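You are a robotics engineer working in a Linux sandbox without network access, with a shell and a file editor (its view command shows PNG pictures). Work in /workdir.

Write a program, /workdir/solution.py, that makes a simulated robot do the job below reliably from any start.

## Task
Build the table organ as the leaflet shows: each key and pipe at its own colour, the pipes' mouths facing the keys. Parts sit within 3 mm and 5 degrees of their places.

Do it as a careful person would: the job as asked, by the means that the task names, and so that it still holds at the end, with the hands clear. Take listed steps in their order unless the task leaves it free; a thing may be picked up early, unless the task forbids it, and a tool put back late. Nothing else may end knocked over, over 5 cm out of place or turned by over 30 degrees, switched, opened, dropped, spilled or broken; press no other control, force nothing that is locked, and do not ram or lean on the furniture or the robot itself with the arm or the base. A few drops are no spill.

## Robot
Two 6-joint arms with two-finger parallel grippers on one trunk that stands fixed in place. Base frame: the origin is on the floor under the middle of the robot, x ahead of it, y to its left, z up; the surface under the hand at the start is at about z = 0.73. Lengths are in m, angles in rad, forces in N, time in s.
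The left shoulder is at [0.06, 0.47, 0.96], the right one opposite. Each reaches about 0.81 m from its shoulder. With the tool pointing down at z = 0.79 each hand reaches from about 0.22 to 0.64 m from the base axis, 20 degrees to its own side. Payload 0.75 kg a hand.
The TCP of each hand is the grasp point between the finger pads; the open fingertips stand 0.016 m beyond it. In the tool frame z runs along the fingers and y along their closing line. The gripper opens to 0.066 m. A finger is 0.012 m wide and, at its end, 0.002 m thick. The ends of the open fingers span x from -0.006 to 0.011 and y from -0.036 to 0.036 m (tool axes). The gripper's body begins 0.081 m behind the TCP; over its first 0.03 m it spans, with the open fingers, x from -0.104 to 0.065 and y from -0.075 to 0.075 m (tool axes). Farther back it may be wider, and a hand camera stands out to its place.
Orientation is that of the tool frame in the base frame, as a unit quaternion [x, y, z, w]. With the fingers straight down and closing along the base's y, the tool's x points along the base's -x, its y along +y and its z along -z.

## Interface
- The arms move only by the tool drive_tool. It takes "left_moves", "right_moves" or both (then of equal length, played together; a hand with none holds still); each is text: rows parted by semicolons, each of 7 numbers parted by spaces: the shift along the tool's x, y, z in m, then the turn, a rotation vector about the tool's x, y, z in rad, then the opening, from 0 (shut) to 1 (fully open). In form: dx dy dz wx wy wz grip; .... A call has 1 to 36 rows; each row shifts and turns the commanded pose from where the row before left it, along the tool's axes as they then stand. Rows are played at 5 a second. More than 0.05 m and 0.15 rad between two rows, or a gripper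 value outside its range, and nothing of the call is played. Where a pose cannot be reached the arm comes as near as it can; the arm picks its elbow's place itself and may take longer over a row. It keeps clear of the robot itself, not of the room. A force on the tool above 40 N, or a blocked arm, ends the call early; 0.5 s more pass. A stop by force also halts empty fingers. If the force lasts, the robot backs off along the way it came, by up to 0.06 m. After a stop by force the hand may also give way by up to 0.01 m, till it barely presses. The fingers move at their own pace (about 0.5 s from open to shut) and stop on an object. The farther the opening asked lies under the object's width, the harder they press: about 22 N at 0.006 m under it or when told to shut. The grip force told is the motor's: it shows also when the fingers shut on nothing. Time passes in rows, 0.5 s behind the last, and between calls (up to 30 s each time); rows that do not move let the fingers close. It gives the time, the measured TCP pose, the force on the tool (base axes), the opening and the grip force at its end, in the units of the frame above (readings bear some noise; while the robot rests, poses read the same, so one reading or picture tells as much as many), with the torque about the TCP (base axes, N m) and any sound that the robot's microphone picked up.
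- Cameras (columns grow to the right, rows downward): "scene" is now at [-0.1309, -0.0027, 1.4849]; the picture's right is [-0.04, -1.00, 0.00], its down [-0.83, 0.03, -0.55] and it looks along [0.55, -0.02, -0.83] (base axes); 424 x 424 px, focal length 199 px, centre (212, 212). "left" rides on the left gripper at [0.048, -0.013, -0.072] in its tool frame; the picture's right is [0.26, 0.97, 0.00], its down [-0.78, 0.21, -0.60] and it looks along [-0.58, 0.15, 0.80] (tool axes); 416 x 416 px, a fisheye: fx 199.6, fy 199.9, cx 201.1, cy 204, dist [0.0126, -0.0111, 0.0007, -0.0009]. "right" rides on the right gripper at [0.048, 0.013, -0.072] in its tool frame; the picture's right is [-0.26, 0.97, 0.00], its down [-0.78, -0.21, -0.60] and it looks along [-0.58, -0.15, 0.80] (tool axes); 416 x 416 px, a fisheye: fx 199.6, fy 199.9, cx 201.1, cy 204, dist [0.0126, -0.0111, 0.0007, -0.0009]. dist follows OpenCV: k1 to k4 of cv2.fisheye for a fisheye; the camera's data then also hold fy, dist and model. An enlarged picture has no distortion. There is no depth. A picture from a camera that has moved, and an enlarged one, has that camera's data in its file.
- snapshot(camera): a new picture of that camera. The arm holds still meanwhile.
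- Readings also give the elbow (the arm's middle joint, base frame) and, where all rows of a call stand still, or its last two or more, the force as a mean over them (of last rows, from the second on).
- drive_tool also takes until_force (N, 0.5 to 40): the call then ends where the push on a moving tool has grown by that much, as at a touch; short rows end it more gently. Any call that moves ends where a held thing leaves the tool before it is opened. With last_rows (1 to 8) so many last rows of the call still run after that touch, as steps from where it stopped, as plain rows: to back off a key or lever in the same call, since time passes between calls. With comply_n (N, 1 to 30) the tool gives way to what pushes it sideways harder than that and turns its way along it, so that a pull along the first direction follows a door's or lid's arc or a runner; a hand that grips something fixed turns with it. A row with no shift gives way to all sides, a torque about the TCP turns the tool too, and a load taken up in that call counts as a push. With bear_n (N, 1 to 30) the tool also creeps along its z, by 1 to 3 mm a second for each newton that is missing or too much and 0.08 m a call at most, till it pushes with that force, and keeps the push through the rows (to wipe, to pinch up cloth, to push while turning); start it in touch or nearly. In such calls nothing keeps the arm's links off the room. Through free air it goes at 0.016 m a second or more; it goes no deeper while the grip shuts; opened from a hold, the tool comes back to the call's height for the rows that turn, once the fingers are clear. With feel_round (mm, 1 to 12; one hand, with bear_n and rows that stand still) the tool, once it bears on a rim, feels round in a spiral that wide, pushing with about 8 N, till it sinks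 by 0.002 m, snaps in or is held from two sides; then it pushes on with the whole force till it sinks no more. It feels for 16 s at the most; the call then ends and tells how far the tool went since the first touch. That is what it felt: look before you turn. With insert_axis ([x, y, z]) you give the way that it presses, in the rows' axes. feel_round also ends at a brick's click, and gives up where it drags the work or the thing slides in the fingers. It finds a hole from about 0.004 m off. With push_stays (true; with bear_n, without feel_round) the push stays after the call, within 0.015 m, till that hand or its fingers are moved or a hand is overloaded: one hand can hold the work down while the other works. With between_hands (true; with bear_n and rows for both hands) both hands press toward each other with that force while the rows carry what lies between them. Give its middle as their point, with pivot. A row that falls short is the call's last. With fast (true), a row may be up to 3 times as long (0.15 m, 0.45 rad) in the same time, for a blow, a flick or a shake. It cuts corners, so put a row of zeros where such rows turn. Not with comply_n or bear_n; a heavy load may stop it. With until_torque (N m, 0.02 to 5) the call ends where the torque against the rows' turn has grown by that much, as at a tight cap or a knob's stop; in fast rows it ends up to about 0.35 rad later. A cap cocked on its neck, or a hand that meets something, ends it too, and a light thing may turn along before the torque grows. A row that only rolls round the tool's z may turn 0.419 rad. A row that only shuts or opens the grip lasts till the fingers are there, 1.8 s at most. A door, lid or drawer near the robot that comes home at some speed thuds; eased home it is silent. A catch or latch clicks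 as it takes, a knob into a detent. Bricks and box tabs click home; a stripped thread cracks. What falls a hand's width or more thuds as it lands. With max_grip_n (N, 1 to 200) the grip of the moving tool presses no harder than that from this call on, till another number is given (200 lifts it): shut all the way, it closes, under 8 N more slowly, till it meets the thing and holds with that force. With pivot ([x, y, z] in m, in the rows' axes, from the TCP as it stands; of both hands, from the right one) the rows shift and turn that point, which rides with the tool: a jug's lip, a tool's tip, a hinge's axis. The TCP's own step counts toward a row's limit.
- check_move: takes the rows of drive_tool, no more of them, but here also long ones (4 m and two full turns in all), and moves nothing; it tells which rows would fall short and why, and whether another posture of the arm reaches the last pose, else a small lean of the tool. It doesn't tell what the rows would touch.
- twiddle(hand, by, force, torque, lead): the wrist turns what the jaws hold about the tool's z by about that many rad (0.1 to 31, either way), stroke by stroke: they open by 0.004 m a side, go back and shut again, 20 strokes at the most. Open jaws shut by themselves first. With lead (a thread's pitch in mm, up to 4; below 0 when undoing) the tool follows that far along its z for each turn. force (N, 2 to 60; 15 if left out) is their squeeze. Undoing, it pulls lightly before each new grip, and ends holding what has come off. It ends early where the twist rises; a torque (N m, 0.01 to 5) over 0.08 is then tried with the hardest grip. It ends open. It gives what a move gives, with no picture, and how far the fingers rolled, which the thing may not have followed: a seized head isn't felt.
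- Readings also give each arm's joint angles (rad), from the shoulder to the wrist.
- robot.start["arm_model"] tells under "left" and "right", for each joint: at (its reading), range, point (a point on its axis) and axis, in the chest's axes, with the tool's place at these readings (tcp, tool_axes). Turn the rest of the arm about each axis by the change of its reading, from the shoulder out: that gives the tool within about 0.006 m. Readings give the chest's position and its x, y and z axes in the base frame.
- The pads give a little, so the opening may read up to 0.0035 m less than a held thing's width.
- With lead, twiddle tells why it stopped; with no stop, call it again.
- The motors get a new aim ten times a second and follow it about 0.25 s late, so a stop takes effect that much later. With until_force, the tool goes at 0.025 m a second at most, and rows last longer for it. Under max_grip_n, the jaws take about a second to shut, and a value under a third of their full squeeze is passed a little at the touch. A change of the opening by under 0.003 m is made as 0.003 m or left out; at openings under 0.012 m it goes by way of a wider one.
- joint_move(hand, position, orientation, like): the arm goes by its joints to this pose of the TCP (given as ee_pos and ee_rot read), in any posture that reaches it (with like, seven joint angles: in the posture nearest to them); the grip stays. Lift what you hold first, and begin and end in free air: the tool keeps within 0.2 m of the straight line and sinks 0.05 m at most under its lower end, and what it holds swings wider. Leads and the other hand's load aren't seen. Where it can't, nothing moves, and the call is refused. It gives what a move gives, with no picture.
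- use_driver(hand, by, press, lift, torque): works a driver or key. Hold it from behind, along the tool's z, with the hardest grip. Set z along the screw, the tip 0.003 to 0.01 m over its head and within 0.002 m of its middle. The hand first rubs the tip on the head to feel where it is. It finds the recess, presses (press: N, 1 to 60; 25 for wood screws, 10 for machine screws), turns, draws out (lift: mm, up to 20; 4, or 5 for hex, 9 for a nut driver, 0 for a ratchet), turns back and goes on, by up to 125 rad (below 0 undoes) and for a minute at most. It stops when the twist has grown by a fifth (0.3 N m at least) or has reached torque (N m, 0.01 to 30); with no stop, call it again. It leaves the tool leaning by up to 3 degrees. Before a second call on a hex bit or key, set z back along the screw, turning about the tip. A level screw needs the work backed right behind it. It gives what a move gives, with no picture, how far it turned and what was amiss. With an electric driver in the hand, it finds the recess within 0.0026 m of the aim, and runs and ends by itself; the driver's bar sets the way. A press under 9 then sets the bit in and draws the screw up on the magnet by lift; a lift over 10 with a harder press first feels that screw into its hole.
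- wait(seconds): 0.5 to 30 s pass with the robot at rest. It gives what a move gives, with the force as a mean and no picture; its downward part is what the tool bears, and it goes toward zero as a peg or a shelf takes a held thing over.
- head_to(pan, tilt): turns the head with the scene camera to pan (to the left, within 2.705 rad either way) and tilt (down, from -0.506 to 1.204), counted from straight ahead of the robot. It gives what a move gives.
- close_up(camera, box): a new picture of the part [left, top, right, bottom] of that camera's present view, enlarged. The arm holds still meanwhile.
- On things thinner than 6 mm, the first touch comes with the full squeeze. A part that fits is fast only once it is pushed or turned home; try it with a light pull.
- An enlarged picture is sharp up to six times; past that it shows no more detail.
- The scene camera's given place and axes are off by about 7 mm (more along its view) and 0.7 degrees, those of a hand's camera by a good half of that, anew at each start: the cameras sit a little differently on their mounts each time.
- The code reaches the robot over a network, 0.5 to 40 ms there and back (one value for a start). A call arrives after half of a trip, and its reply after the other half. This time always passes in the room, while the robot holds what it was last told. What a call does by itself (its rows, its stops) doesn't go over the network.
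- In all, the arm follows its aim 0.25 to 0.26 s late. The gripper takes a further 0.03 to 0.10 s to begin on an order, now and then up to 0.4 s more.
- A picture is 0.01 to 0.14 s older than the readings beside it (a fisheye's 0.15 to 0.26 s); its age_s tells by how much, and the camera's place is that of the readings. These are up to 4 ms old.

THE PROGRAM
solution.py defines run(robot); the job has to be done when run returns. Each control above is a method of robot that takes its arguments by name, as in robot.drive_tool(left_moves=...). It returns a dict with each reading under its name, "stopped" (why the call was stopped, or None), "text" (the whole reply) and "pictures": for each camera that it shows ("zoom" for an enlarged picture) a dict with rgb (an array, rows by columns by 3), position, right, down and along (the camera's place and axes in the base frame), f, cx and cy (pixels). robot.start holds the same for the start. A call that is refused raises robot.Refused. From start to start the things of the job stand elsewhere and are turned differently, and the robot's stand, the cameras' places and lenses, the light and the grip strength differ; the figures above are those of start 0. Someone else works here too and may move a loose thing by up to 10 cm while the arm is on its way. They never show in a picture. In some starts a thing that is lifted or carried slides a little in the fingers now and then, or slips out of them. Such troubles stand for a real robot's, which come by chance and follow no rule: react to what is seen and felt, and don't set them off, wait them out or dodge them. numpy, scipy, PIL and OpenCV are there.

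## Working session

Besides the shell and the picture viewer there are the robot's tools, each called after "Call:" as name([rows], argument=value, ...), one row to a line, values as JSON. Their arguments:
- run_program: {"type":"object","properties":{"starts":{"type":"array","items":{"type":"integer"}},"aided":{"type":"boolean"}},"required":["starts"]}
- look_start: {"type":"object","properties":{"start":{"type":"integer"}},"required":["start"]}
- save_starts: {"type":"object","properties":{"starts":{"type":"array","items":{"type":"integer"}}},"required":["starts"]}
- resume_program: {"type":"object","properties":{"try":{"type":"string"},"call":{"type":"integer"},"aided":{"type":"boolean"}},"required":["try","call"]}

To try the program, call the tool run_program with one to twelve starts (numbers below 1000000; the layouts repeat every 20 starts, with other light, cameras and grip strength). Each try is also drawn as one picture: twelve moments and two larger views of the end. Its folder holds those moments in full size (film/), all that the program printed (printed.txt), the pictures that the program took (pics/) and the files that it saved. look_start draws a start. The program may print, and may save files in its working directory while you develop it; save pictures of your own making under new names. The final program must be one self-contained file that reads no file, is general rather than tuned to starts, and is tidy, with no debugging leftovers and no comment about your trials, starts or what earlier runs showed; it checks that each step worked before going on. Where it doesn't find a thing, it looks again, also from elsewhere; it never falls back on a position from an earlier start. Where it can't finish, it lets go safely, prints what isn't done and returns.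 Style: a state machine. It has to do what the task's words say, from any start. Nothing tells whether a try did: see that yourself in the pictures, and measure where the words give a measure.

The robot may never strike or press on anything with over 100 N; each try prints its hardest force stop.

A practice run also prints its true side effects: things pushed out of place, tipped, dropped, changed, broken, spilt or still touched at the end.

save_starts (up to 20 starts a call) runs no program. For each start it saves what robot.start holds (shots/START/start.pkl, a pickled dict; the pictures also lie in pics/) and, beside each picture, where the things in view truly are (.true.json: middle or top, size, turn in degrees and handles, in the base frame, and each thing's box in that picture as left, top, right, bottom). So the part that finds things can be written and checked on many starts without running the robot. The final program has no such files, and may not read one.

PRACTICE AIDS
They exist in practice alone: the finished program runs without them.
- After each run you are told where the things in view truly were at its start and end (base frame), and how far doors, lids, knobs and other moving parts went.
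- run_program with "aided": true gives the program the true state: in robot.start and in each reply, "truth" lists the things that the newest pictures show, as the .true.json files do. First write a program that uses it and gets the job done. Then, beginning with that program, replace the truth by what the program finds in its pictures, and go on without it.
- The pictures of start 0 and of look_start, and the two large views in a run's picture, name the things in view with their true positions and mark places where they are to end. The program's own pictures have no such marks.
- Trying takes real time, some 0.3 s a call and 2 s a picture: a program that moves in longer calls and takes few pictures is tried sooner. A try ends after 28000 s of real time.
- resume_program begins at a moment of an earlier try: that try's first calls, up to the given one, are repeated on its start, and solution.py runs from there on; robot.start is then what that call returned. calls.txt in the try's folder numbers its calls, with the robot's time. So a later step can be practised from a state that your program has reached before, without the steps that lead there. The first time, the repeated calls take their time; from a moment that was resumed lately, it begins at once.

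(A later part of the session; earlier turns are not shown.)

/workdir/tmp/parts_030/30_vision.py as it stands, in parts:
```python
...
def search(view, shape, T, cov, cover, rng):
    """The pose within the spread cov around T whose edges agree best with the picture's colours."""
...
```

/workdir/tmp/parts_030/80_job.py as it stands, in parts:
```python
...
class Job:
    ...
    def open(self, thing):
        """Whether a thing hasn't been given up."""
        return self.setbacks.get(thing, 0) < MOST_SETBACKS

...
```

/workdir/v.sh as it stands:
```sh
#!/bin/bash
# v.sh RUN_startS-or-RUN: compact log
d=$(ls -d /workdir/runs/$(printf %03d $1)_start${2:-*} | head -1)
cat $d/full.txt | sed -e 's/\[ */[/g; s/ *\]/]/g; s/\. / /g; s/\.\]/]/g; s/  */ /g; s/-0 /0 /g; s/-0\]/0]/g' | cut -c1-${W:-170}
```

```bash
cd /workdir && for s in 82 87 88 93; do echo "== $s"; W=150 ./v.sh 30 $s | grep -v "nofit\|REFUSED" | grep -B3 "pipe doesn't go in" | grep -v "^--" | sed -E "s/Setback: the (.*) pipe.*/   -> \1/" | cut -c1-100; done; python - <<'E'
import re,glob,numpy as np
Z=[]
for f in sorted(glob.glob('/workdir/runs/0[23]*/full.txt')):
    if not re.search('/(029|030)_',f): continue
    L=[l for l in open(f) if 'nofit' not in l and 'REFUSED' not in l]
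    for a,b in zip(L,L[1:]):
        if re.search(r'onchest \d+ \w+ pipe',b) and re.match(r'   \d+ \[',a): Z.append(float(re.findall(r'-?\d+\.\d*',a)[2]))
print(len(Z),np.histogram(Z,[-3,0,1,2,3,4,5,6,7,8])[0])
E
```

```text
== 82
 1489 [0.5 1.2 53.6] [0.4 0.9 53.6] rot [0.5 -0.2 -0.1] 0.82 0.77 0.78 0.91 
 1494 [0.2 0.9 45.1] [0.1 1 45.1] rot [-0.1 -0.1 0.4] 0.76 0.70 0.75 0.90 
 1498 [1.8 -1.3 14.3] [1.8 -1.6 14.3] rot [0.6 0 0.3] 0.68 0.69 0.93 0.86 
   -> orange
== 87
 868 [1 -1.3 46.8] [1 -1.1 46.8] rot [-0.5 -0.1 -0.4] 0.74 0.74 0.95 1.00 
 873 [-0.3 0.5 46.5] [-0.3 0.3 46.5] rot [0.3 -0.1 0.5] 0.74 0.74 0.95 1.00 
 877 [-0.3 0.8 8.6] [0.1 0.7 8.6] rot [0.2 0.7 0] 0.74 0.74 0.94 0.85 
   -> green
 985 [-0.6 3 50.8] [-0.6 2.6 50.8] rot [0.6 0 0.2] 0.74 0.72 0.88 0.81 
 990 [-0.3 -0.9 44.3] [-0.2 -0.8 44.3] rot [-0.2 0.1 -0.1] 0.98 0.91 0.93 0.86 
 994 [0.5 2.2 12.6] [0.3 1.5 12.6] rot [1.3 -0.5 0.5] 0.93 0.85 0.89 0.74 
   -> yellow
== 88
 909 [0.2 -1.2 51.8] [0.3 -1.2 51.8] rot [-0.1 0.3 -0.1] 0.98 0.95 0.92 0.91 
 913 [0.9 1.1 46] [0.7 0.9 46] rot [0.3 -0.3 0.1] 0.99 0.93 0.88 0.92 
 917 [0.8 1.7 11.9] [0.5 1.1 11.9] rot [1.2 -0.5 0.8] 0.79 0.91 0.88 0.92 
   -> red
 927 [-0.3 -1.3 49.4] [-0.3 -1.2 49.4] rot [-0.1 0 0.2] 0.98 0.95 0.89 0.90 
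 932 [0.6 -0.7 44.4] [0.5 -0.7 44.4] rot [-0.1 -0.1 0] 0.99 0.96 0.89 0.90 
 936 [0.8 1.5 12.3] [0.7 1 12.3] rot [1 -0.2 0.4] 0.98 0.94 0.84 0.92 
   -> red
 945 [-0.3 0.4 49.3] [-0.3 0.4 49.3] rot [-0.1 0 0.2] 0.98 0.94 0.93 0.89 
 950 [0.1 -0.2 44.6] [0 -0.2 44.6] rot [-0.1 -0.1 -0.1] 0.98 0.97 0.92 0.89 
 954 [0.9 1.4 9.5] [0.7 1.1 9.5] rot [0.5 -0.4 0.4] 0.98 0.96 0.82 0.91 
   -> red
 964 [0.3 1 49.7] [0.4 0.8 49.7] rot [0.3 0 0.2] 0.98 0.96 0.90 0.93 
 969 [0.3 -0.6 45.1] [0.2 -0.6 45.1] rot [-0.1 -0.2 0] 0.98 0.97 0.91 0.87 
 973 [0.8 1.5 12.5] [0.6 1.1 12.5] rot [0.8 -0.4 0.4] 0.98 0.92 0.85 0.91 
   -> red
== 93
 938 [-0.8 1.7 45.2] [-0.7 1.6 45.2] rot [0.2 0 -0.2] 0.98 0.90 0.80 0.84 
 943 [-0.2 -0.3 46.5] [-0.2 -0.3 46.5] rot [0 0 -0.3] 0.98 0.85 0.91 0.82 
 947 [0.9 4.9 11.3] [0.9 4.4 11.3] rot [0.9 0 0.2] 0.80 0.80 0.49 0.79 
   -> red
 1011 [-1 -0.3 47.3] [-1 -0.4 47.3] rot [0.1 0.1 0.4] 0.61 0.91 0.69 0.83 
 1016 [-0.9 0 44.4] [-0.8 0 44.4] rot [0 0.1 -0.1] 0.61 0.92 0.72 0.84 
 1020 [-0.4 1.4 13.5] [-0.2 1.6 13.5] rot [-0.3 0.4 0.8] 0.61 0.91 0.67 0.87 
   -> red
 1030 [-1.4 0.8 49.1] [-1.2 0.7 49.1] rot [0.1 0.3 0.3] 0.61 0.92 0.75 0.81 
 1035 [0.2 -0.2 44.3] [0.1 -0.1 44.3] rot [-0.1 -0.1 0] 0.61 0.89 0.68 0.85 
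 1039 [-0.1 1 13.3] [0 1.2 13.3] rot [-0.4 0.2 1] 0.62 0.92 0.60 0.86 
   -> red
 1049 [-0.2 0.1 48.9] [-0.1 0 48.9] rot [0.2 0.2 -0.1] 0.60 0.93 0.69 0.88 
 1053 [-0.9 1.1 45.3] [-0.8 1 45.3] rot [0.2 0.2 0.5] 0.61 0.92 0.75 0.86 
 1057 [-0.1 1.2 13.8] [0 1.1 13.8] rot [0 0.3 0.4] 0.62 0.90 0.55 0.87 
   -> red
 1106 [1.5 0.2 49.5] [1.3 0.3 49.5] rot [-0.1 -0.3 0.8] 0.59 0.89 0.89 0.87 
 1111 [-0.1 0.7 46.5] [0 0.6 46.5] rot [0.2 0 -0.1] 0.60 0.89 0.85 0.74 
 1115 [0.4 1.4 12.3] [0.3 1.5 12.3] rot [-0.2 -0.1 0.1] 0.60 0.87 0.78 0.78 
   -> orange
 1124 [0.2 0.4 49.5] [0.2 0.3 49.5] rot [0.1 0 0] 0.59 0.88 0.86 0.81 
 1128 [-0.1 0.1 45.6] [-0.1 0.2 45.6] rot [-0.1 -0.1 0.1] 0.59 0.86 0.85 0.75 
 1132 [0.3 1.2 12.3] [0.2 1.4 12.3] rot [-0.3 -0.2 0.6] 0.85 0.85 0.78 0.84 
   -> orange
150 [32 92 15  1  3  1  1  2  3]
```

```bash
cd /workdir && wc -l parts/*.py && cat parts/00_head.py parts/20_parts.py parts/25_things.py
```

```text
    13 parts/00_head.py
   173 parts/10_geometry.py
   100 parts/15_build.py
   193 parts/20_parts.py
   164 parts/25_things.py
   259 parts/30_vision.py
   214 parts/40_arm.py
   299 parts/50_scene.py
   427 parts/60_planning.py
   277 parts/70_skills.py
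   212 parts/80_job.py
  2331 total
"""Builds the table organ in the leaflet's order: keys, key rail, pipe rack, tall pipes, short pipes.

The head camera finds the parts. The hand cameras measure each part against the fingers and against
the chest, so that the soft arms are steered by what is seen. The job runs as a state machine.
"""
from copy import copy
from functools import cache
from itertools import permutations, product

import cv2
import numpy as np
from scipy.optimize import least_squares
from scipy.spatial.transform import Rotation
# ---------------------------------------------------------------- the parts

PIXEL_ORIGIN = 0.5
FISHEYE_RIM = 1.02
HAND_SHADOW = ((0.06, 0.115), (0.85, 0.0))
EDGE_STEP = 1.0 * MM
EDGE_NOISE = 0.5
EDGE_RUN = 45

# Colour in percent of the table's white; its range in the two colour ratios, in shade and in glare.
VIVID = (0.13, 0.18, 0.55, 0.25)
PAINTS = {
    "red": ((85, 29, 27), VIVID), "orange": ((103, 57, 24), VIVID), "yellow": ((99, 86, 26), VIVID),
    "green": ((38, 74, 34), VIVID), "teal": ((22, 66, 68), (0.2, 0.16, 0.55, 0.25)),
    "blue": ((26, 43, 83), VIVID), "purple": ((55, 34, 75), VIVID), "pink": ((100, 62, 80), VIVID),
    "ivory": ((108, 106, 102), (0.07, 0.1, 0.55, 0.25)),
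    "teak": ((66, 42, 30), (0.14, 0.18, 0.45, 0.3)),
    "pine": ((90, 76, 51), (0.08, 0.12, 0.5, 0.3)),
    "oak": ((68, 53, 37), (0.07, 0.1, 0.35, 0.2)),
    "grey": ((85, 85, 85), (0.06, 0.1, 0.4, 0.12)),
    "black": ((22, 22, 23), (0.2, 0.18, 1.0, 0.5)),
    "hole": ((24, 13, 7), (0.5, 0.6, 1.5, 0.6)),
    "dark": ((22, 21, 20), (1.5, 1.5, 1.5, 0.6)),
    "bore": ((48, 39, 23), (0.15, 0.25, 0.9, 0.35)),
}
PAINT = {name: i for i, name in enumerate(PAINTS)}
BLACK = PAINT["black"]
COLOURS = list(PAINTS)[:8]


class Shape:
    """A part's solid boxes and its edges, each with the two faces that meet in it. Built in mm."""

    def __init__(self):
        self.rows, self.boxes = [], Boxes()

    def edge(self, a, b, faces, smooth=False):
        """faces: for each side its normal, its direction away from the edge, and its paint."""
        a, b = np.array(a) * MM, np.array(b) * MM
        length = np.linalg.norm(b - a)
        for rank, s in enumerate(np.arange(1.2 * MM, length - 1.1 * MM, EDGE_STEP)):
            self.rows.append((a + (b - a) * s / length, (b - a) / length, rank, faces, smooth))

    def solid(self, lo, hi):
        self.boxes += Boxes.of((np.array(lo) * MM, np.array(hi) * MM))

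    def block(self, lo, hi, paint, omit=(), **face_paints):
        """A box with its edges; omit names faces (as "+z") whose edges don't show."""
        self.solid(lo, hi)
        ends = np.array([lo, hi], float)
        for k in range(3):
            i, j = (k + 1) % 3, (k + 2) % 3
            for si, sj in ((0, 0), (0, 1), (1, 0), (1, 1)):
                names = ["-+"[si] + "xyz"[i], "-+"[sj] + "xyz"[j]]
                if set(names) & set(omit):
                    continue
                a, b = ends.copy()
                a[i] = b[i] = ends[si, i]
                a[j] = b[j] = ends[sj, j]
                ni, nj = np.eye(3)[i] * (2 * si - 1), np.eye(3)[j] * (2 * sj - 1)
                paints = [face_paints.get(FACE_NAMES[n], paint) for n in names]
                self.edge(a, b, ((ni, -nj, paints[0]), (nj, -ni, paints[1])))

    def seam(self, a, b, normal, toward, paint, other):
        """The border between two paints on one face; paint lies toward the given direction."""
        self.edge(a, b, ((normal, toward, paint), (normal, -toward, other)))

    def patch(self, centre, u, v, paint, ground):
        """A rectangle with the half sides u and v on a face whose normal is u x v."""
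        centre, u, v = np.array([centre, u, v], float)
        normal = np.cross(u, v) / np.linalg.norm(np.cross(u, v))
        for out, side in ((u, v), (-u, v), (v, u), (-v, u)):
            self.seam(centre + out - side, centre + out + side, normal, -out / np.linalg.norm(out), paint, ground)

    def ring(self, centre, diameter, paint, ground, through=False):
        """A round hole in an upper face. What shows through an open one is unknown."""
        count = max(12, int(np.pi * diameter * MM / EDGE_STEP))
        for rank in range(count):
            out = Rz(2 * np.pi * rank / count) @ X
            inside = (-Z, -out, paint) if through else (Z, -out, paint)
            point = (np.array(centre) + out * diameter / 2) * MM
            self.rows.append((point, np.cross(Z, out), rank, ((Z, out, ground), inside), False))

    def rod(self, diameter, bottom, top, paint):
        """A round rod along z, which shows only by its outline."""
        for a in np.arange(12) * 30 * DEG:
            out, n1, n2 = (Rz(a + d) @ X for d in (0, -15 * DEG, 15 * DEG))
            faces = ((n1, np.cross(n1, Z), paint), (n2, np.cross(Z, n2), paint))
            self.edge(out * diameter / 2 + bottom * Z, out * diameter / 2 + top * Z, faces, smooth=True)

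    def done(self):
        self.points, self.tangents, self.ranks, self.smooth = (np.array([r[k] for r in self.rows]) for k in (0, 1, 2, 4))
        self.normals, self.inward = (np.array([[f[k] for f in r[3]] for r in self.rows]) for k in range(2))
        self.paints = np.array([[PAINT[f[2]] for f in r[3]] for r in self.rows])
        return self

    def joined(self, other, T, edges):
        """This shape with the solids, and perhaps the edges, of another one at T."""
        both = copy(self)
        both.boxes = self.boxes + other.boxes.moved(T)
        if edges:
            added = {"points": apply(T, other.points), "ranks": other.ranks, "smooth": other.smooth, "paints": other.paints}
            added.update({name: getattr(other, name) @ T[:3, :3].T for name in ("tangents", "normals", "inward")})
            for name, values in added.items():
                setattr(both, name, np.concatenate([getattr(self, name), values]))
        return both


FACE_NAMES = {"-x": "left", "+x": "right", "-y": "front", "+y": "back", "-z": "under", "+z": "top"}
NOTE_X = (np.arange(8) - 3.5) * 36
SEMITONES = np.array([0, 2, 4, 5, 7, 9, 11, 12])
PIPE_HEIGHTS = 54 + 156 * 2 ** (-SEMITONES / 12)
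PIPE_WIDTHS = 26 - 0.8 * np.arange(8)
CHEST_HEIGHT = 66
LIP_HEIGHT = 56 * MM
KEY_Y, RAIL_Y, RACK_Y, SLOT_X = -40, -8, 56, 158
STAND_HOLES = np.array(list(product((-87, -29, 29, 87), (-36.5, 36.5), (6,)))) * MM
ORGAN = np.array([(x, y, z) for x in (-175, 175) for y in (-85, 85) for z in (-CHEST_HEIGHT, 205)]) * MM


def chest_shape():
    """The origin is the middle of the top; the keys lie toward -y and red toward -x."""
    s = Shape()
    s.block((-175, -85, -10), (175, 85, 0), "teak", omit=("-z",))
    s.block((-174.4, -84.5, -32), (174.4, 84.5, -10), "teak", omit=("-z", "+z"))
    s.block((-174.4, -84, -64), (174.4, 84, -54), "teak", omit=("+z",))
    s.solid((-170, -80, -54), (170, 80, -32))
    for x, colour in zip(NOTE_X, COLOURS):
        s.ring((x, RACK_Y, 0), 10.4, "hole", "teak")
        for side in (-1, 1):
            s.seam((x + 13.15 * side, -84.7, -31), (x + 13.15 * side, -84.7, -15), -Y, -side * X, colour, "teak")
    for x in (-SLOT_X, SLOT_X):
        for y in (RAIL_Y, RACK_Y):
            s.patch((x, y, 0), 6.4 * X, 16.4 * Y, "hole", "teak")
    return s.done()


def stand_shape():
    s = Shape()
    s.block((-115, -62, 0), (115, 62, 38), "oak")
    return s.done()


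def key_shape(colour):
    """The origin is the middle of the underside; the ivory lies toward -y."""
    s = Shape()
    s.block((-10, -44, 0), (10, 44, 14), colour, omit=("+z",))
    s.block((-10, -44.8, 14), (10, -10, 16), "ivory", omit=("-z", "+y"), left=colour, right=colour, front=colour)
    s.seam((-10, -10, 16), (10, -10, 16), Z, -Y, "ivory", colour)
    for side in (-1, 1):
        s.edge((10 * side, -10, 14), (10 * side, 44, 14), ((Z, -side * X, colour), (side * X, -Z, colour)))
    s.edge((-10, 44, 14), (10, 44, 14), ((Z, -Y, colour), (Y, -Z, colour)))
    for y in (2, 32):
        s.ring((0, y, 14), 5.7, "dark", colour)
    return s.done()


def bridge_shape(paint, legs, height, hole=0, rounding=0.0):
    """The rail or the rack: a bar along x on two feet. The origin lies midway between their soles."""
    s = Shape()
    s.block(np.array([-164, -16, legs]) + rounding, np.array([164, 16, height]) - rounding, paint)
    for x in (-SLOT_X, SLOT_X):
        s.block((x - 6, -16, 0.5), (x + 6, 16, legs), "teak", omit=("+z",))
    for x in NOTE_X if hole else ():
        s.ring((x, 0, height), hole, paint, paint, through=True)
    return s.done()


def pipe_shape(colour, width, height):
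    """The origin is the tip of the foot; the mouth faces -y."""
    s, w = Shape(), width / 2
    s.block((-w, -w, 46), (w, w, height), "pine")
    s.block((-w + 0.3, -w - 3, 47), (w - 0.3, -w, 65), colour, omit=("+y",))
    s.patch((0, 0, height), (w - 3) * X, (w - 3) * Y, "bore", "pine")
    for z, toward in ((height - 18, Z), (height - 4, -Z)):
        s.seam((-w, -w, z), (w, -w, z), -Y, toward, colour, "pine")
    s.rod(14.8, 18, 46, "teak")
    s.rod(10, 1.5, 10.5, "teak")
    s.solid((-3.4, -3.4, 0), (3.4, 3.4, 18))
    s.solid((-5, -5, 18), (5, 5, 46))
    return s.done()


def finger_outline(opening):
    """The fingers' straight edges that their own camera sees, in the tool frame."""
    s, facing = Shape(), np.array([0.6, 0, -0.8])
    for side in (-1, 1):
        tip, corner, root, outer, flank = (
            np.array([(8.75, 0, 16.2), (-0.95, 0, 16.2), (-24.13, 6.47, -48), (8.6, 2.85, 16.2), (14.94, 15.19, -14)])
            + Y * opening / MM / 2) * (1, side, 1)
        for a, b, inward in ((tip, corner, side * Y), (corner, root, side * Y), (outer, flank, -side * Y - Z)):
            s.edge(a, b, ((facing, inward, "black"), (-facing, inward, "black")))
    return s.done()
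class Grasp:
    """A tool pose in a part's frame, the part's width between the fingers, and how awkward the hold is.

    A grasp that leans off the part's faces holds it askew, somewhere between itself and the grasp square.
    """

    def __init__(self, T, width, cost=0.0):
        self.T, self.width, self.cost, self.square = T, width, cost, self
        self.body = apply(T, -0.1 * Z)

    @property
    def leans(self):
        return self.square is not self


def grasps_on(spots, axis, width, approach, tilts, leans=()):
    """Grasps that close along an axis, or lean off it, with the fingertips as deep as the spots (mm, with a cost)."""
    found = []
    for (spot, cost), tilt, closing in product(spots, tilts, (axis, -axis)):
        for lean in (0, *leans):
            turn = Rotation.from_rotvec(np.cross(axis, approach) * lean * DEG) * Rotation.from_rotvec(axis * tilt * DEG)
            y, z = turn.apply([closing, approach])
            R = np.column_stack([np.cross(y, z), y, z])
            corner = 5.2 * abs(np.sin(tilt * DEG)) + 0.3 * width * abs(np.sin(lean * DEG))
            T = pose(R, (spot - corner * approach) * MM - R @ FINGERTIP)
            found.append(Grasp(T, width * MM, cost + (tilt / 70) ** 2 + abs(lean) / 8))
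            if lean:
                found[-1].square = found[-2].square
    return found


class Rest:
    """A way to rest, and the patch of paint (at mark, in mm) by which the thing is then found."""

    def __init__(self, R, height, paint, mark, axis=None, length=0):
        self.T, self.paint, self.mark = pose(R, Z * height * MM), paint, np.array(mark) * MM
        self.axis, self.length = axis, length * MM


class Thing:
    """Something on the table. T is its pose in the base frame, or None while that isn't known.

    rests are the ways in which it is laid out, falls those in which it may land. Once it has been
    lost from sight after being handled, it is unsure which of its look-alike turns, the twins, it has.
    """

    def __init__(self, name, shape, rests, falls=()):
        self.name, self.shape, self.rests, self.falls = name, shape, rests, list(falls)
        self.surface = shape.boxes.surface(0.015)
        self.T, self.handled, self.unsure, self.twins = None, False, False, []

    def boxes(self):
        return Boxes() if self.T is None else self.shape.boxes.moved(self.T)


class Part(Thing):
    """A thing with a home (in the chest's frame), which its feet enter straight down over depth.

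    seat is its pose on the chest once it is built in. spare grasps serve when it has fallen over.
    core is a point midway between each pair of faces that the fingers may grip.
    """

    def __init__(self, kind, name, shape, rests, falls, home, depth, feet, grasps, spare, core, turns=()):
        super().__init__(name, shape, rests, falls)
        self.core = np.array(core) * MM
        self.twins = [pose(R, self.core - R @ self.core) for R in turns]
        self.kind, self.depth, self.feet, self.grasps, self.spare = kind, depth * MM, np.array(feet) * MM, grasps, spare
        self.square = [g for g in grasps if not g.leans]
        self.homes = [flat(*np.array(home) * MM, yaw) for yaw in ((0, np.pi) if kind == "bridge" else (0,))]
        self.seat, self.step = None, 0

    def home_near(self, D):
        return min(self.homes, key=lambda home: apart(home, D)[1])

    def locks(self, other):
        """Whether this part, once seated, keeps another from being lifted out."""
        return self.name == "key rail" and other.kind == "key" or self.kind == "pipe" and other.name == "pipe rack"

    def squared(self, T):
        """The tool pose T on this part as the flat pads make it: square to two faces, with the part in their middle."""
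        line, tip = max((X, Y, Z, -X, -Y, -Z), key=lambda axis: axis @ T[:3, 1]), apply(T, FINGERTIP)
        R = Rotation.align_vectors([line], [T[:3, 1]])[0].as_matrix() @ T[:3, :3]
        return pose(R, tip + line * (line @ (self.core - tip)) - R @ FINGERTIP)


def make_chest():
    return Thing("chest", chest_shape(), [Rest(np.eye(3), CHEST_HEIGHT, "teak", (0, 0, -8), X, 360)])


def wall_grasps():
    """Grasps of the chest by the wall between a slot and the end beside it."""
    spots = [((side * (SLOT_X + 11.7), y, -7), 0) for side in (-1, 1) for y in (RAIL_Y, RACK_Y)]
    return grasps_on(spots, X, 10.6, -Z, (0, -15, 15, -30, 30))


def make_stand():
    return Thing("pipe stand", stand_shape(), [Rest(np.eye(3), 0, "oak", (0, 0, 30), X, 230)])


def camera_height(grasp):
    return apply(grasp.T, CAMERA_MOUNTS["left"][:3, 3] * (1, 0, 1))[2]


def make_key(i):
    """From a grasp that holds the hand's camera low, little but the key's end is seen."""
    colour, tilts, along = COLOURS[i], (0, -12, 12, -24, 24, -34, 34, -44, 44), (-32, -14, 10, 32)
    grasps = grasps_on([((0, y, 4.5), abs(y) / 200) for y in along], X, 20, -Z, tilts, (-12, 12))
    for end in (-1, 1):
        grasps += grasps_on([((0, 32 * end, 4.5), 0.2)], X, 20, -Z, (-54 * end, -64 * end))
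    for grasp in grasps:
        grasp.cost += max(0, 2 - camera_height(grasp) / 0.03) ** 2
    grasps = [grasp for grasp in grasps if camera_height(grasp.square) > 0.028]
    spare = grasps_on([((0, y, 11), 0) for y in along], X, 20, Z, tilts[:7])
    for side in (-1, 1):
        spare += grasps_on([((-5 * side, y, 7), 0) for y in (-28, 10, 32)], Z, 15, -side * X, tilts[:7])
    rests = [Rest(np.eye(3), 0, colour, (0, y, 11), Y, length) for y, length in ((17, 55), (8, 80))]
    falls = [Rest(Ry(side * 90 * DEG), 10, colour, (-6 * side, 0, 7), Y, 88) for side in (-1, 1)]
    falls.append(Rest(Ry(np.pi), 15.5, colour, (0, 0, 3), Y, 88))
    return Part("key", colour + " key", key_shape(colour), rests, falls, (NOTE_X[i], KEY_Y, 0), 12,
                [(0, 2, 0), (0, 32, 0)], grasps, spare, (0, 0, 7.3), (Rx(np.pi), Ry(np.pi), Rz(np.pi)))


def make_bridge(name, paint, legs, height, y, **finish):
    tilts, along = (0, -15, 15, -30, 30, -42, 42, -52, 52), (0, -36, 36, -72, 72)
    grasps = grasps_on([((x, 0, legs - 4), (x / 80) ** 2) for x in along], Y, 32, -Z, tilts, (-12, 12))
    spare = grasps_on([((x, 0, height - 2.5), (x / 80) ** 2) for x in along], Y, 32, Z, tilts[:5])
    for side in (-1, 1):
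        spots = [((x, -4 * side, (legs + height) / 2), (x / 80) ** 2) for x in along]
        spare += grasps_on(spots, Z, height - legs, -side * Y, tilts[:5])
    rests = [Rest(np.eye(3), 0, paint, (0, 0, height - 2), X, 328)]
    falls = [Rest(Rx(side * 90 * DEG), 16, paint, (0, 6 * side, height - 4), X, 328) for side in (-1, 1)]
    falls.append(Rest(Rx(np.pi), height, paint, (0, 0, legs + 2), X, 304))
    return Part("bridge", name, bridge_shape(paint, legs, height, **finish), rests, falls, (0, y, -10), 10,
                [-SLOT_X * X, SLOT_X * X], grasps, spare, (0, 0, (legs + height) / 2))


def make_pipe(i):
    colour, width, height = COLOURS[i], PIPE_WIDTHS[i], PIPE_HEIGHTS[i]
    tilts = (0, -20, 20, -35, 35, -50, 50, -65, 65, -80, 80)
    spots = [((0, 0, height - d), d / 200) for d in (20, 40, 62)]
    grasps = grasps_on(spots, X, width, -Z, tilts) + grasps_on(spots, Y, width, -Z, tilts)
    for side in (-1, 1):
        shallow = [((0, -4.5 * side, height - d), 0.3) for d in (20, 40)]
        grasps += grasps_on(shallow, X, width, -Z, side * np.array([50, 65, 80]))
    spare = []
    for axis, approach in ((X, Y), (X, -Y), (Y, X), (Y, -X)):
        spots = [(z * Z + (width / 2 - 6) * approach, 0) for z in (75, height / 2 + 23, height - 20)]
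        spare += grasps_on(spots, axis, width, approach, tilts[:5])
    rests = [Rest(np.eye(3), 6, colour, (0, -width / 2, height - 11), None, width)]
    falls = [Rest(Rx(90 * DEG) @ Rz(k * 90 * DEG), width / 2, "pine", (0, 0, height / 2 + 23), Z, height - 46) for k in range(4)]
    return Part("pipe", colour + " pipe", pipe_shape(colour, width, height), rests, falls, (NOTE_X[i], RACK_Y, -10), 40,
                [(0, 0, 0), (0, 0, 30)], grasps, spare, (0, 0, 0), [Rz(k * 90 * DEG) for k in (1, 2, 3)])


def make_parts():
    """All parts, in the leaflet's order and numbered by its steps."""
    rail = make_bridge("key rail", "black", 27, 37, RAIL_Y, rounding=0.45)
    rack = make_bridge("pipe rack", "pine", 32, 40, RACK_Y, hole=15.8)
    keys, pipes = [make_key(i) for i in range(8)], [make_pipe(i) for i in range(8)]
    steps = keys[:4], keys[4:], [rail], [rack], pipes[:4], pipes[4:]
    for number, step in enumerate(steps):
        for part in step:
            part.step = number
    return sum(steps, [])
```

```bash
cd /workdir && cat parts/70_skills.py
```

```text
# ---------------------------------------------------------------- skills

CALIBRATION_VIEWS = 4
ALIGNED = {"key": 0.8 * MM, "bridge": 0.6 * MM, "pipe": 0.9 * MM}
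MOST_STEPS = 10
EMPTY_GRIP = 0.006
CAUGHT = {"key": 0.004, "bridge": 0.004, "pipe": 0.008}
FEELS = {"key": 0, "bridge": 2, "pipe": 0}
SEATED = {"key": spread((0.6, 0.6, 0.3), (0.2, 0.3, 1.2)), "bridge": spread((0.5, 0.5, 0.3), (0.2, 0.05, 0.15)),
          "pipe": spread(0.4, (0.7, 0.7, 4))}
STUCK = {"key": spread((3, 3, 6), (8, 3, 6)), "bridge": spread((3, 3, 6), (0.2, 1.5, 1)), "pipe": spread((2, 2, 12), (2, 2, 15))}
MOST_OFF, MOST_TURNED = 2.5 * MM, 4 * DEG


def in_place(part, D):
    """Whether a part at D in the chest's frame is in its place."""
    home, points = part.home_near(D), np.vstack([part.feet, part.surface.mean(0)])
    return np.linalg.norm(apply(D, points) - apply(home, points), axis=1).max() < MOST_OFF and apart(home, D)[1] < MOST_TURNED


class Worker:
    """What the robot can do, each step checked by its cameras and readings."""

    def __init__(self, robot):
        self.robot = robot
        self.scene = Scene(robot)
        self.planner = Planner(self.scene)
        self.trying = None

    def shun(self):
        """Makes the grasp that was being tried less attractive, so that in time another one is chosen."""
        if self.trying:
            self.trying.cost += 2.5
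        self.trying = None

    def travel(self, arm, goal):
        arm.follow(self.planner.route(arm, goal))

    def park(self, arm):
        goal = posture_for(arm.side, [pose(DOWN, np.array(PARKING) * (1, -SIDES[arm.side], 1))])[1][0]
        if np.abs(arm.q - goal).max() > 0.15:
            self.travel(arm, goal)

    def calibrate(self):
        """Finds the hand cameras' mounts, the joints' offsets and the head camera's error from views of the chest."""
        scene, chest, sights = self.scene, self.scene.chest, []
        _, before = scene.sight_chest()
        for arm in scene.arms:
            pictures = [self.robot.start["pictures"][arm.side]]
            for q in self.planner.calibration_postures(arm):
                if sum(sight[0] is arm for sight in sights) == CALIBRATION_VIEWS:
                    break
                self.travel(arm, q)
                view = scene.hand_view(arm)
                view.cov = spread(9, 2.8)
                pictures.append(view.picture)
                fit = scene.measure(view, chest, ON_TABLE, least=0.65)
                if fit:
                    sights.append((arm, arm.read, inv(view.T) @ fit.T, fit.cov))
                    scene.fit_offsets(sights)
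            scene.fit_mount(arm, pictures)
            self.park(arm)
        view, fit = scene.sight_chest()
        if apart(before.T, fit.T)[0] > 0.004 or any(sum(s[0] is arm for s in sights) < 2 for arm in scene.arms):
            raise Trouble("the chest has moved or wasn't seen well enough")
        scene.fit_offsets(sights, (view.read, inv(view.T) @ fit.T, fit.cov))

    def look_at(self, target, tilt, distance, swings=(0, -45, 45, -90, 90)):
        """A picture of a point from a hand's camera, or None if neither gets there."""
        for swing, arm in product(swings, self.scene.by_distance(target)):
            q = self.planner.viewpoint(arm, target, tilt, distance, swing=swing)
            if q is not None:
                self.park(self.scene.other(arm))
                self.travel(arm, q)
                return self.scene.hand_view(arm)
        return None

    def look_around(self):
        """Searches with the hands' cameras for what the head's hasn't found: the stand from several sides, then the table."""
        scene = self.scene
        looks = [(np.array([x, y, TABLE]), 15, 0.25) for y in (-0.4, -0.13, 0.13, 0.4) for x in (0.33, 0.56)]
        if scene.stand.T is not None and any(p.T is None and p.kind == "pipe" for p in scene.parts):
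            looks = [(apply(scene.stand.T, 0.12 * Z), 30, 0.22, [swing]) for swing in (0, -50, 50)] + looks
        for look in looks:
            view = scene.missing() and self.look_at(*look)
            if view:
                scene.search(view)

    def close_on(self, hold, part, cov):
        """From the stand-off, steers the fingers round a thing by sight and grips it. Gives the tool's pose on it."""
        arm, scene, grasp = hold.arm, self.scene, hold.grasp.T
        way = None
        for distance in (0.016, 0.0, 0.0, 0.0):
            view = scene.hand_view(arm)
            grasp = inv(scene.identify(view, part, cov)) @ grasp
            fit = scene.measure(view, part, cov)
            if not fit:
                raise Trouble(f"the {part.name} isn't where it was")
            scene.put(part, fit.T)
            goal = part.T @ grasp
            off = inv(arm.T) @ goal
            if way is not None and np.abs(apply(off, FINGERTIP) - FINGERTIP).max() < 1.6 * MM:
                break
            if np.abs(off[:2, 3]).max() > 0.03 or apart(arm.T, goal)[1] > 15 * DEG:
                raise Trouble(f"the {part.name} has moved")
            way = arm.way_along(goal, goal[:3, 2]) if way is None else way
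            arm.approach(backed(goal, distance), goal[:3, 2], way)
        before = inv(part.T) @ arm.T
        arm.grip(0)
        if not -4 * MM < arm.width - hold.grasp.width < 3.5 * MM:
            arm.grip(hold.grasp.width + hold.gap)
            raise Trouble(f"the fingers missed the {part.name}")
        return before

    def take(self, hold, part, cov):
        hold.arm.grasp = self.close_on(hold, part, cov)
        hold.arm.part, hold.arm.planned = part, hold.grasp

    def check_hold(self, arm, view=None):
        """Measures how the part sits in the hand."""
        scene, part, view = self.scene, arm.part, view or self.scene.hand_view(arm)
        if arm.width < EMPTY_GRIP:
            raise Trouble(f"the {part.name} has left the hand")
        arm.grasp = part.squared(arm.grasp)
        part.T, best = arm.T @ inv(arm.grasp), None
        scene.identify(view, part, carried(IN_HAND, inv(arm.grasp)), in_hand=True)
        for cov in (IN_HAND, SLIPPED):
            fit = scene.measure(view, part, carried(cov, inv(arm.grasp)), least=0.36, in_hand=True)
            best = fit if fit and (not best or fit.score > 1.15 * best.score) else best
            if best and best.share > 0.85:
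                break
        if not best:
            raise Trouble(f"the {part.name} isn't in the hand as it should be")
        part.T, arm.grasp = best.T, inv(best.T) @ arm.T
        return best

    def reach_for(self, hold):
        arm, self.trying = hold.arm, hold.grasp
        self.park(self.scene.other(arm))
        self.travel(arm, hold.qs[1])
        arm.grip(hold.grasp.width + hold.gap)

    def pick(self, hold, part):
        arm, part.handled = hold.arm, True
        self.reach_for(hold)
        self.take(hold, part, upright(ON_TABLE, part.T))
        arm.glide(raised(arm.T, lift_for(part)), pace=0.007)
        self.check_hold(arm)

    def let_go(self, hold):
        arm = hold.arm
        arm.part = None
        arm.grip(arm.width + hold.gap)
        arm.glide(backed(arm.T, hold.stand_off), pace=0.01)

    def pull_chest(self, start, end):
        """Slides the chest over the table."""
        arm, chest = start.arm, self.scene.chest
        self.reach_for(start)
        grasp = self.close_on(start, chest, ON_TABLE)
        arm.glide(end.T @ inv(start.T) @ arm.T, pace=0.004)
        self.scene.put(chest, levelled(arm.T @ inv(grasp), TABLE + CHEST_HEIGHT * MM))
        self.let_go(end)

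    def hand_over(self, giving, taking):
        giver, taker, part, self.trying = giving.arm, taking.arm, giving.arm.part, taking.grasp
        self.travel(giver, giving.qs[0])
        self.check_hold(giver)
        taker.grip(taking.grasp.width + taking.gap)
        self.travel(taker, taker.solve(backed(part.T @ taking.grasp.T, taking.stand_off), taking.qs[1]))
        self.take(taking, part, spread(3, 2))
        self.let_go(giving)
        self.check_hold(taker)
        self.park(giver)

    def sight_over_chest(self, arm):
        """The held part's pose in the chest's frame, from the hand's camera and the head's."""
        scene, part, chest = self.scene, arm.part, self.scene.chest
        above, far = scene.sight_chest(apply(part.T, part.surface))
        scene.put(chest, levelled(far.T, TABLE + CHEST_HEIGHT * MM))
        scene.identify(above, part, HAND_ERROR)
        view = scene.hand_view(arm)
        held, near = self.check_hold(arm, view), scene.measure(view, chest, JUST_SEEN)
        D = inv(near.T if near else chest.T) @ held.T
        cov = held.cov + FIT_FLOOR + (carried(near.cov, D) if near else carried(HAND_ERROR, inv(view.T) @ held.T))
        unseen = np.linalg.inv(held.info + np.linalg.inv(carried(SLIPPED, inv(arm.grasp))))
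        second = scene.measure(above, part, 2 * cov + unseen + spread(0.7, 0.2), far.T @ D, in_hand=True)
        if second and second.surprise < 30:
            info = widened(second.info, carried(far.cov, D) + FIT_FLOOR)
            xi = np.linalg.solve(np.linalg.inv(cov) + info, info @ to_twist(inv(far.T @ D) @ second.T))
            D, part.T = D @ from_twist(xi), part.T @ from_twist(held.cov @ np.linalg.solve(cov, xi))
            arm.grasp = inv(part.T) @ arm.T
        return D

    def place(self, hold):
        """Lines the held part up over its place, sets it in and lets go."""
        arm, part, chest, self.trying = hold.arm, hold.arm.part, self.scene.chest, hold.arm.planned
        home = inv(chest.T) @ hold.T

        def tool_for(D, height):
            return part.T @ inv(D) @ raised(home, height) @ arm.grasp

        self.park(self.scene.other(arm))
        self.travel(arm, hold.qs[2])
        way = arm.way_along(raised(hold.T @ arm.grasp, part.depth), -Z)
        for step in range(MOST_STEPS):
            D = self.sight_over_chest(arm)
            if apart(home, D)[1] > 25 * DEG:
                raise Trouble(f"the {part.name} is held the wrong way round")
            miss = apply(D, part.feet) - apply(home, part.feet)
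            aligned = np.abs(miss[:, :2]).max() < ALIGNED[part.kind] * (1 + step / MOST_STEPS)
            if step and aligned and miss[:, 2].max() < part.depth + 0.008:
                break
            arm.approach(tool_for(D, part.depth + (0.005 if step else 0.009)), -Z, way)
        else:
            raise Trouble(f"the {part.name} can't be lined up")
        arm.glide(tool_for(D, -0.002), pace=0.003, way=way)
        for feels_left in range(FEELS[part.kind], -1, -1):
            D = self.sight_over_chest(arm)
            if (apply(D, part.feet) - apply(home, part.feet))[:, 2].max() < CAUGHT[part.kind]:
                break
            if not feels_left:
                raise Trouble(f"the {part.name} doesn't go in")
            arm.feel_in()
        self.let_go(hold)
        part.T = chest.T @ D

    def set_down(self, arm, keep_clear):
        """Puts the held part on a free spot of the table."""
        part = arm.part
        self.park(self.scene.other(arm))
        hold = self.planner.resting_place(arm, keep_clear)
        self.travel(arm, hold.qs[2])
        arm.step(hold.qs[2])
        arm.glide(raised(hold.T, -0.002) @ arm.grasp, pace=0.005)
        self.let_go(hold)
        part.T = hold.T

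    def let_down(self, arm):
        """Lowers the held part onto whatever is under it and lets go."""
        obstacles, points, drop = self.scene.obstacles(arm, arm.part), arm.points(), 0.0
        while obstacles.clearance(apply(raised(arm.T, -drop), points)) > 0.003 and arm.nearby(raised(arm.T, -drop - 0.003), arm.q):
            drop += 0.003
        arm.glide(raised(arm.T, -drop), pace=0.005)
        arm.part = None
        self.withdraw(arm)

    def withdraw(self, arm):
        """Takes a hand clear of whatever it is near: straight up with a load, else straight back."""
        if self.scene.obstacles(arm, arm.part).clearance(apply(arm.T, arm.points())) > 0.025:
            return
        if not arm.part:
            arm.grip(max(arm.opening, arm.width + RELEASE_GAPS[-1]))
        goals = [raised(arm.T, share * (arm.part.depth + 0.012)) if arm.part else backed(arm.T, share * 0.04) for share in (1, 0.6, 0.3)]
        for goal in [goal for goal in goals if arm.nearby(goal, arm.q)][:1]:
            arm.glide(goal, pace=0.005)

    def near_view(self, part):
        view = self.look_at(apply(part.T, part.surface).mean(0), 25, 0.2)
        if not view:
            raise Trouble(f"no hand's camera gets to the {part.name}")
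        return view

    def find_on_chest(self, view, part):
        """The pose in the chest's frame of a part that was set into its place, if the view shows it there or stuck near it."""
        scene = self.scene
        base = scene.measure(view, scene.chest, ON_TABLE)
        if not base:
            return None
        scene.identify(view, part, ON_TABLE)
        home = part.home_near(inv(scene.chest.T) @ part.T)
        if apart(scene.chest.T @ home, part.T)[1] > 45 * DEG:
            return inv(scene.chest.T) @ part.T
        seated, stuck = (scene.measure(view, part, cov[part.kind] + carried(base.cov, home), base.T @ home, 0.6, in_hand=True)
                         for cov in (SEATED, STUCK))
        fit = seated if seated and (not stuck or stuck.score < 1.25 * seated.score) else stuck
        return inv(base.T) @ fit.T if fit else None
```

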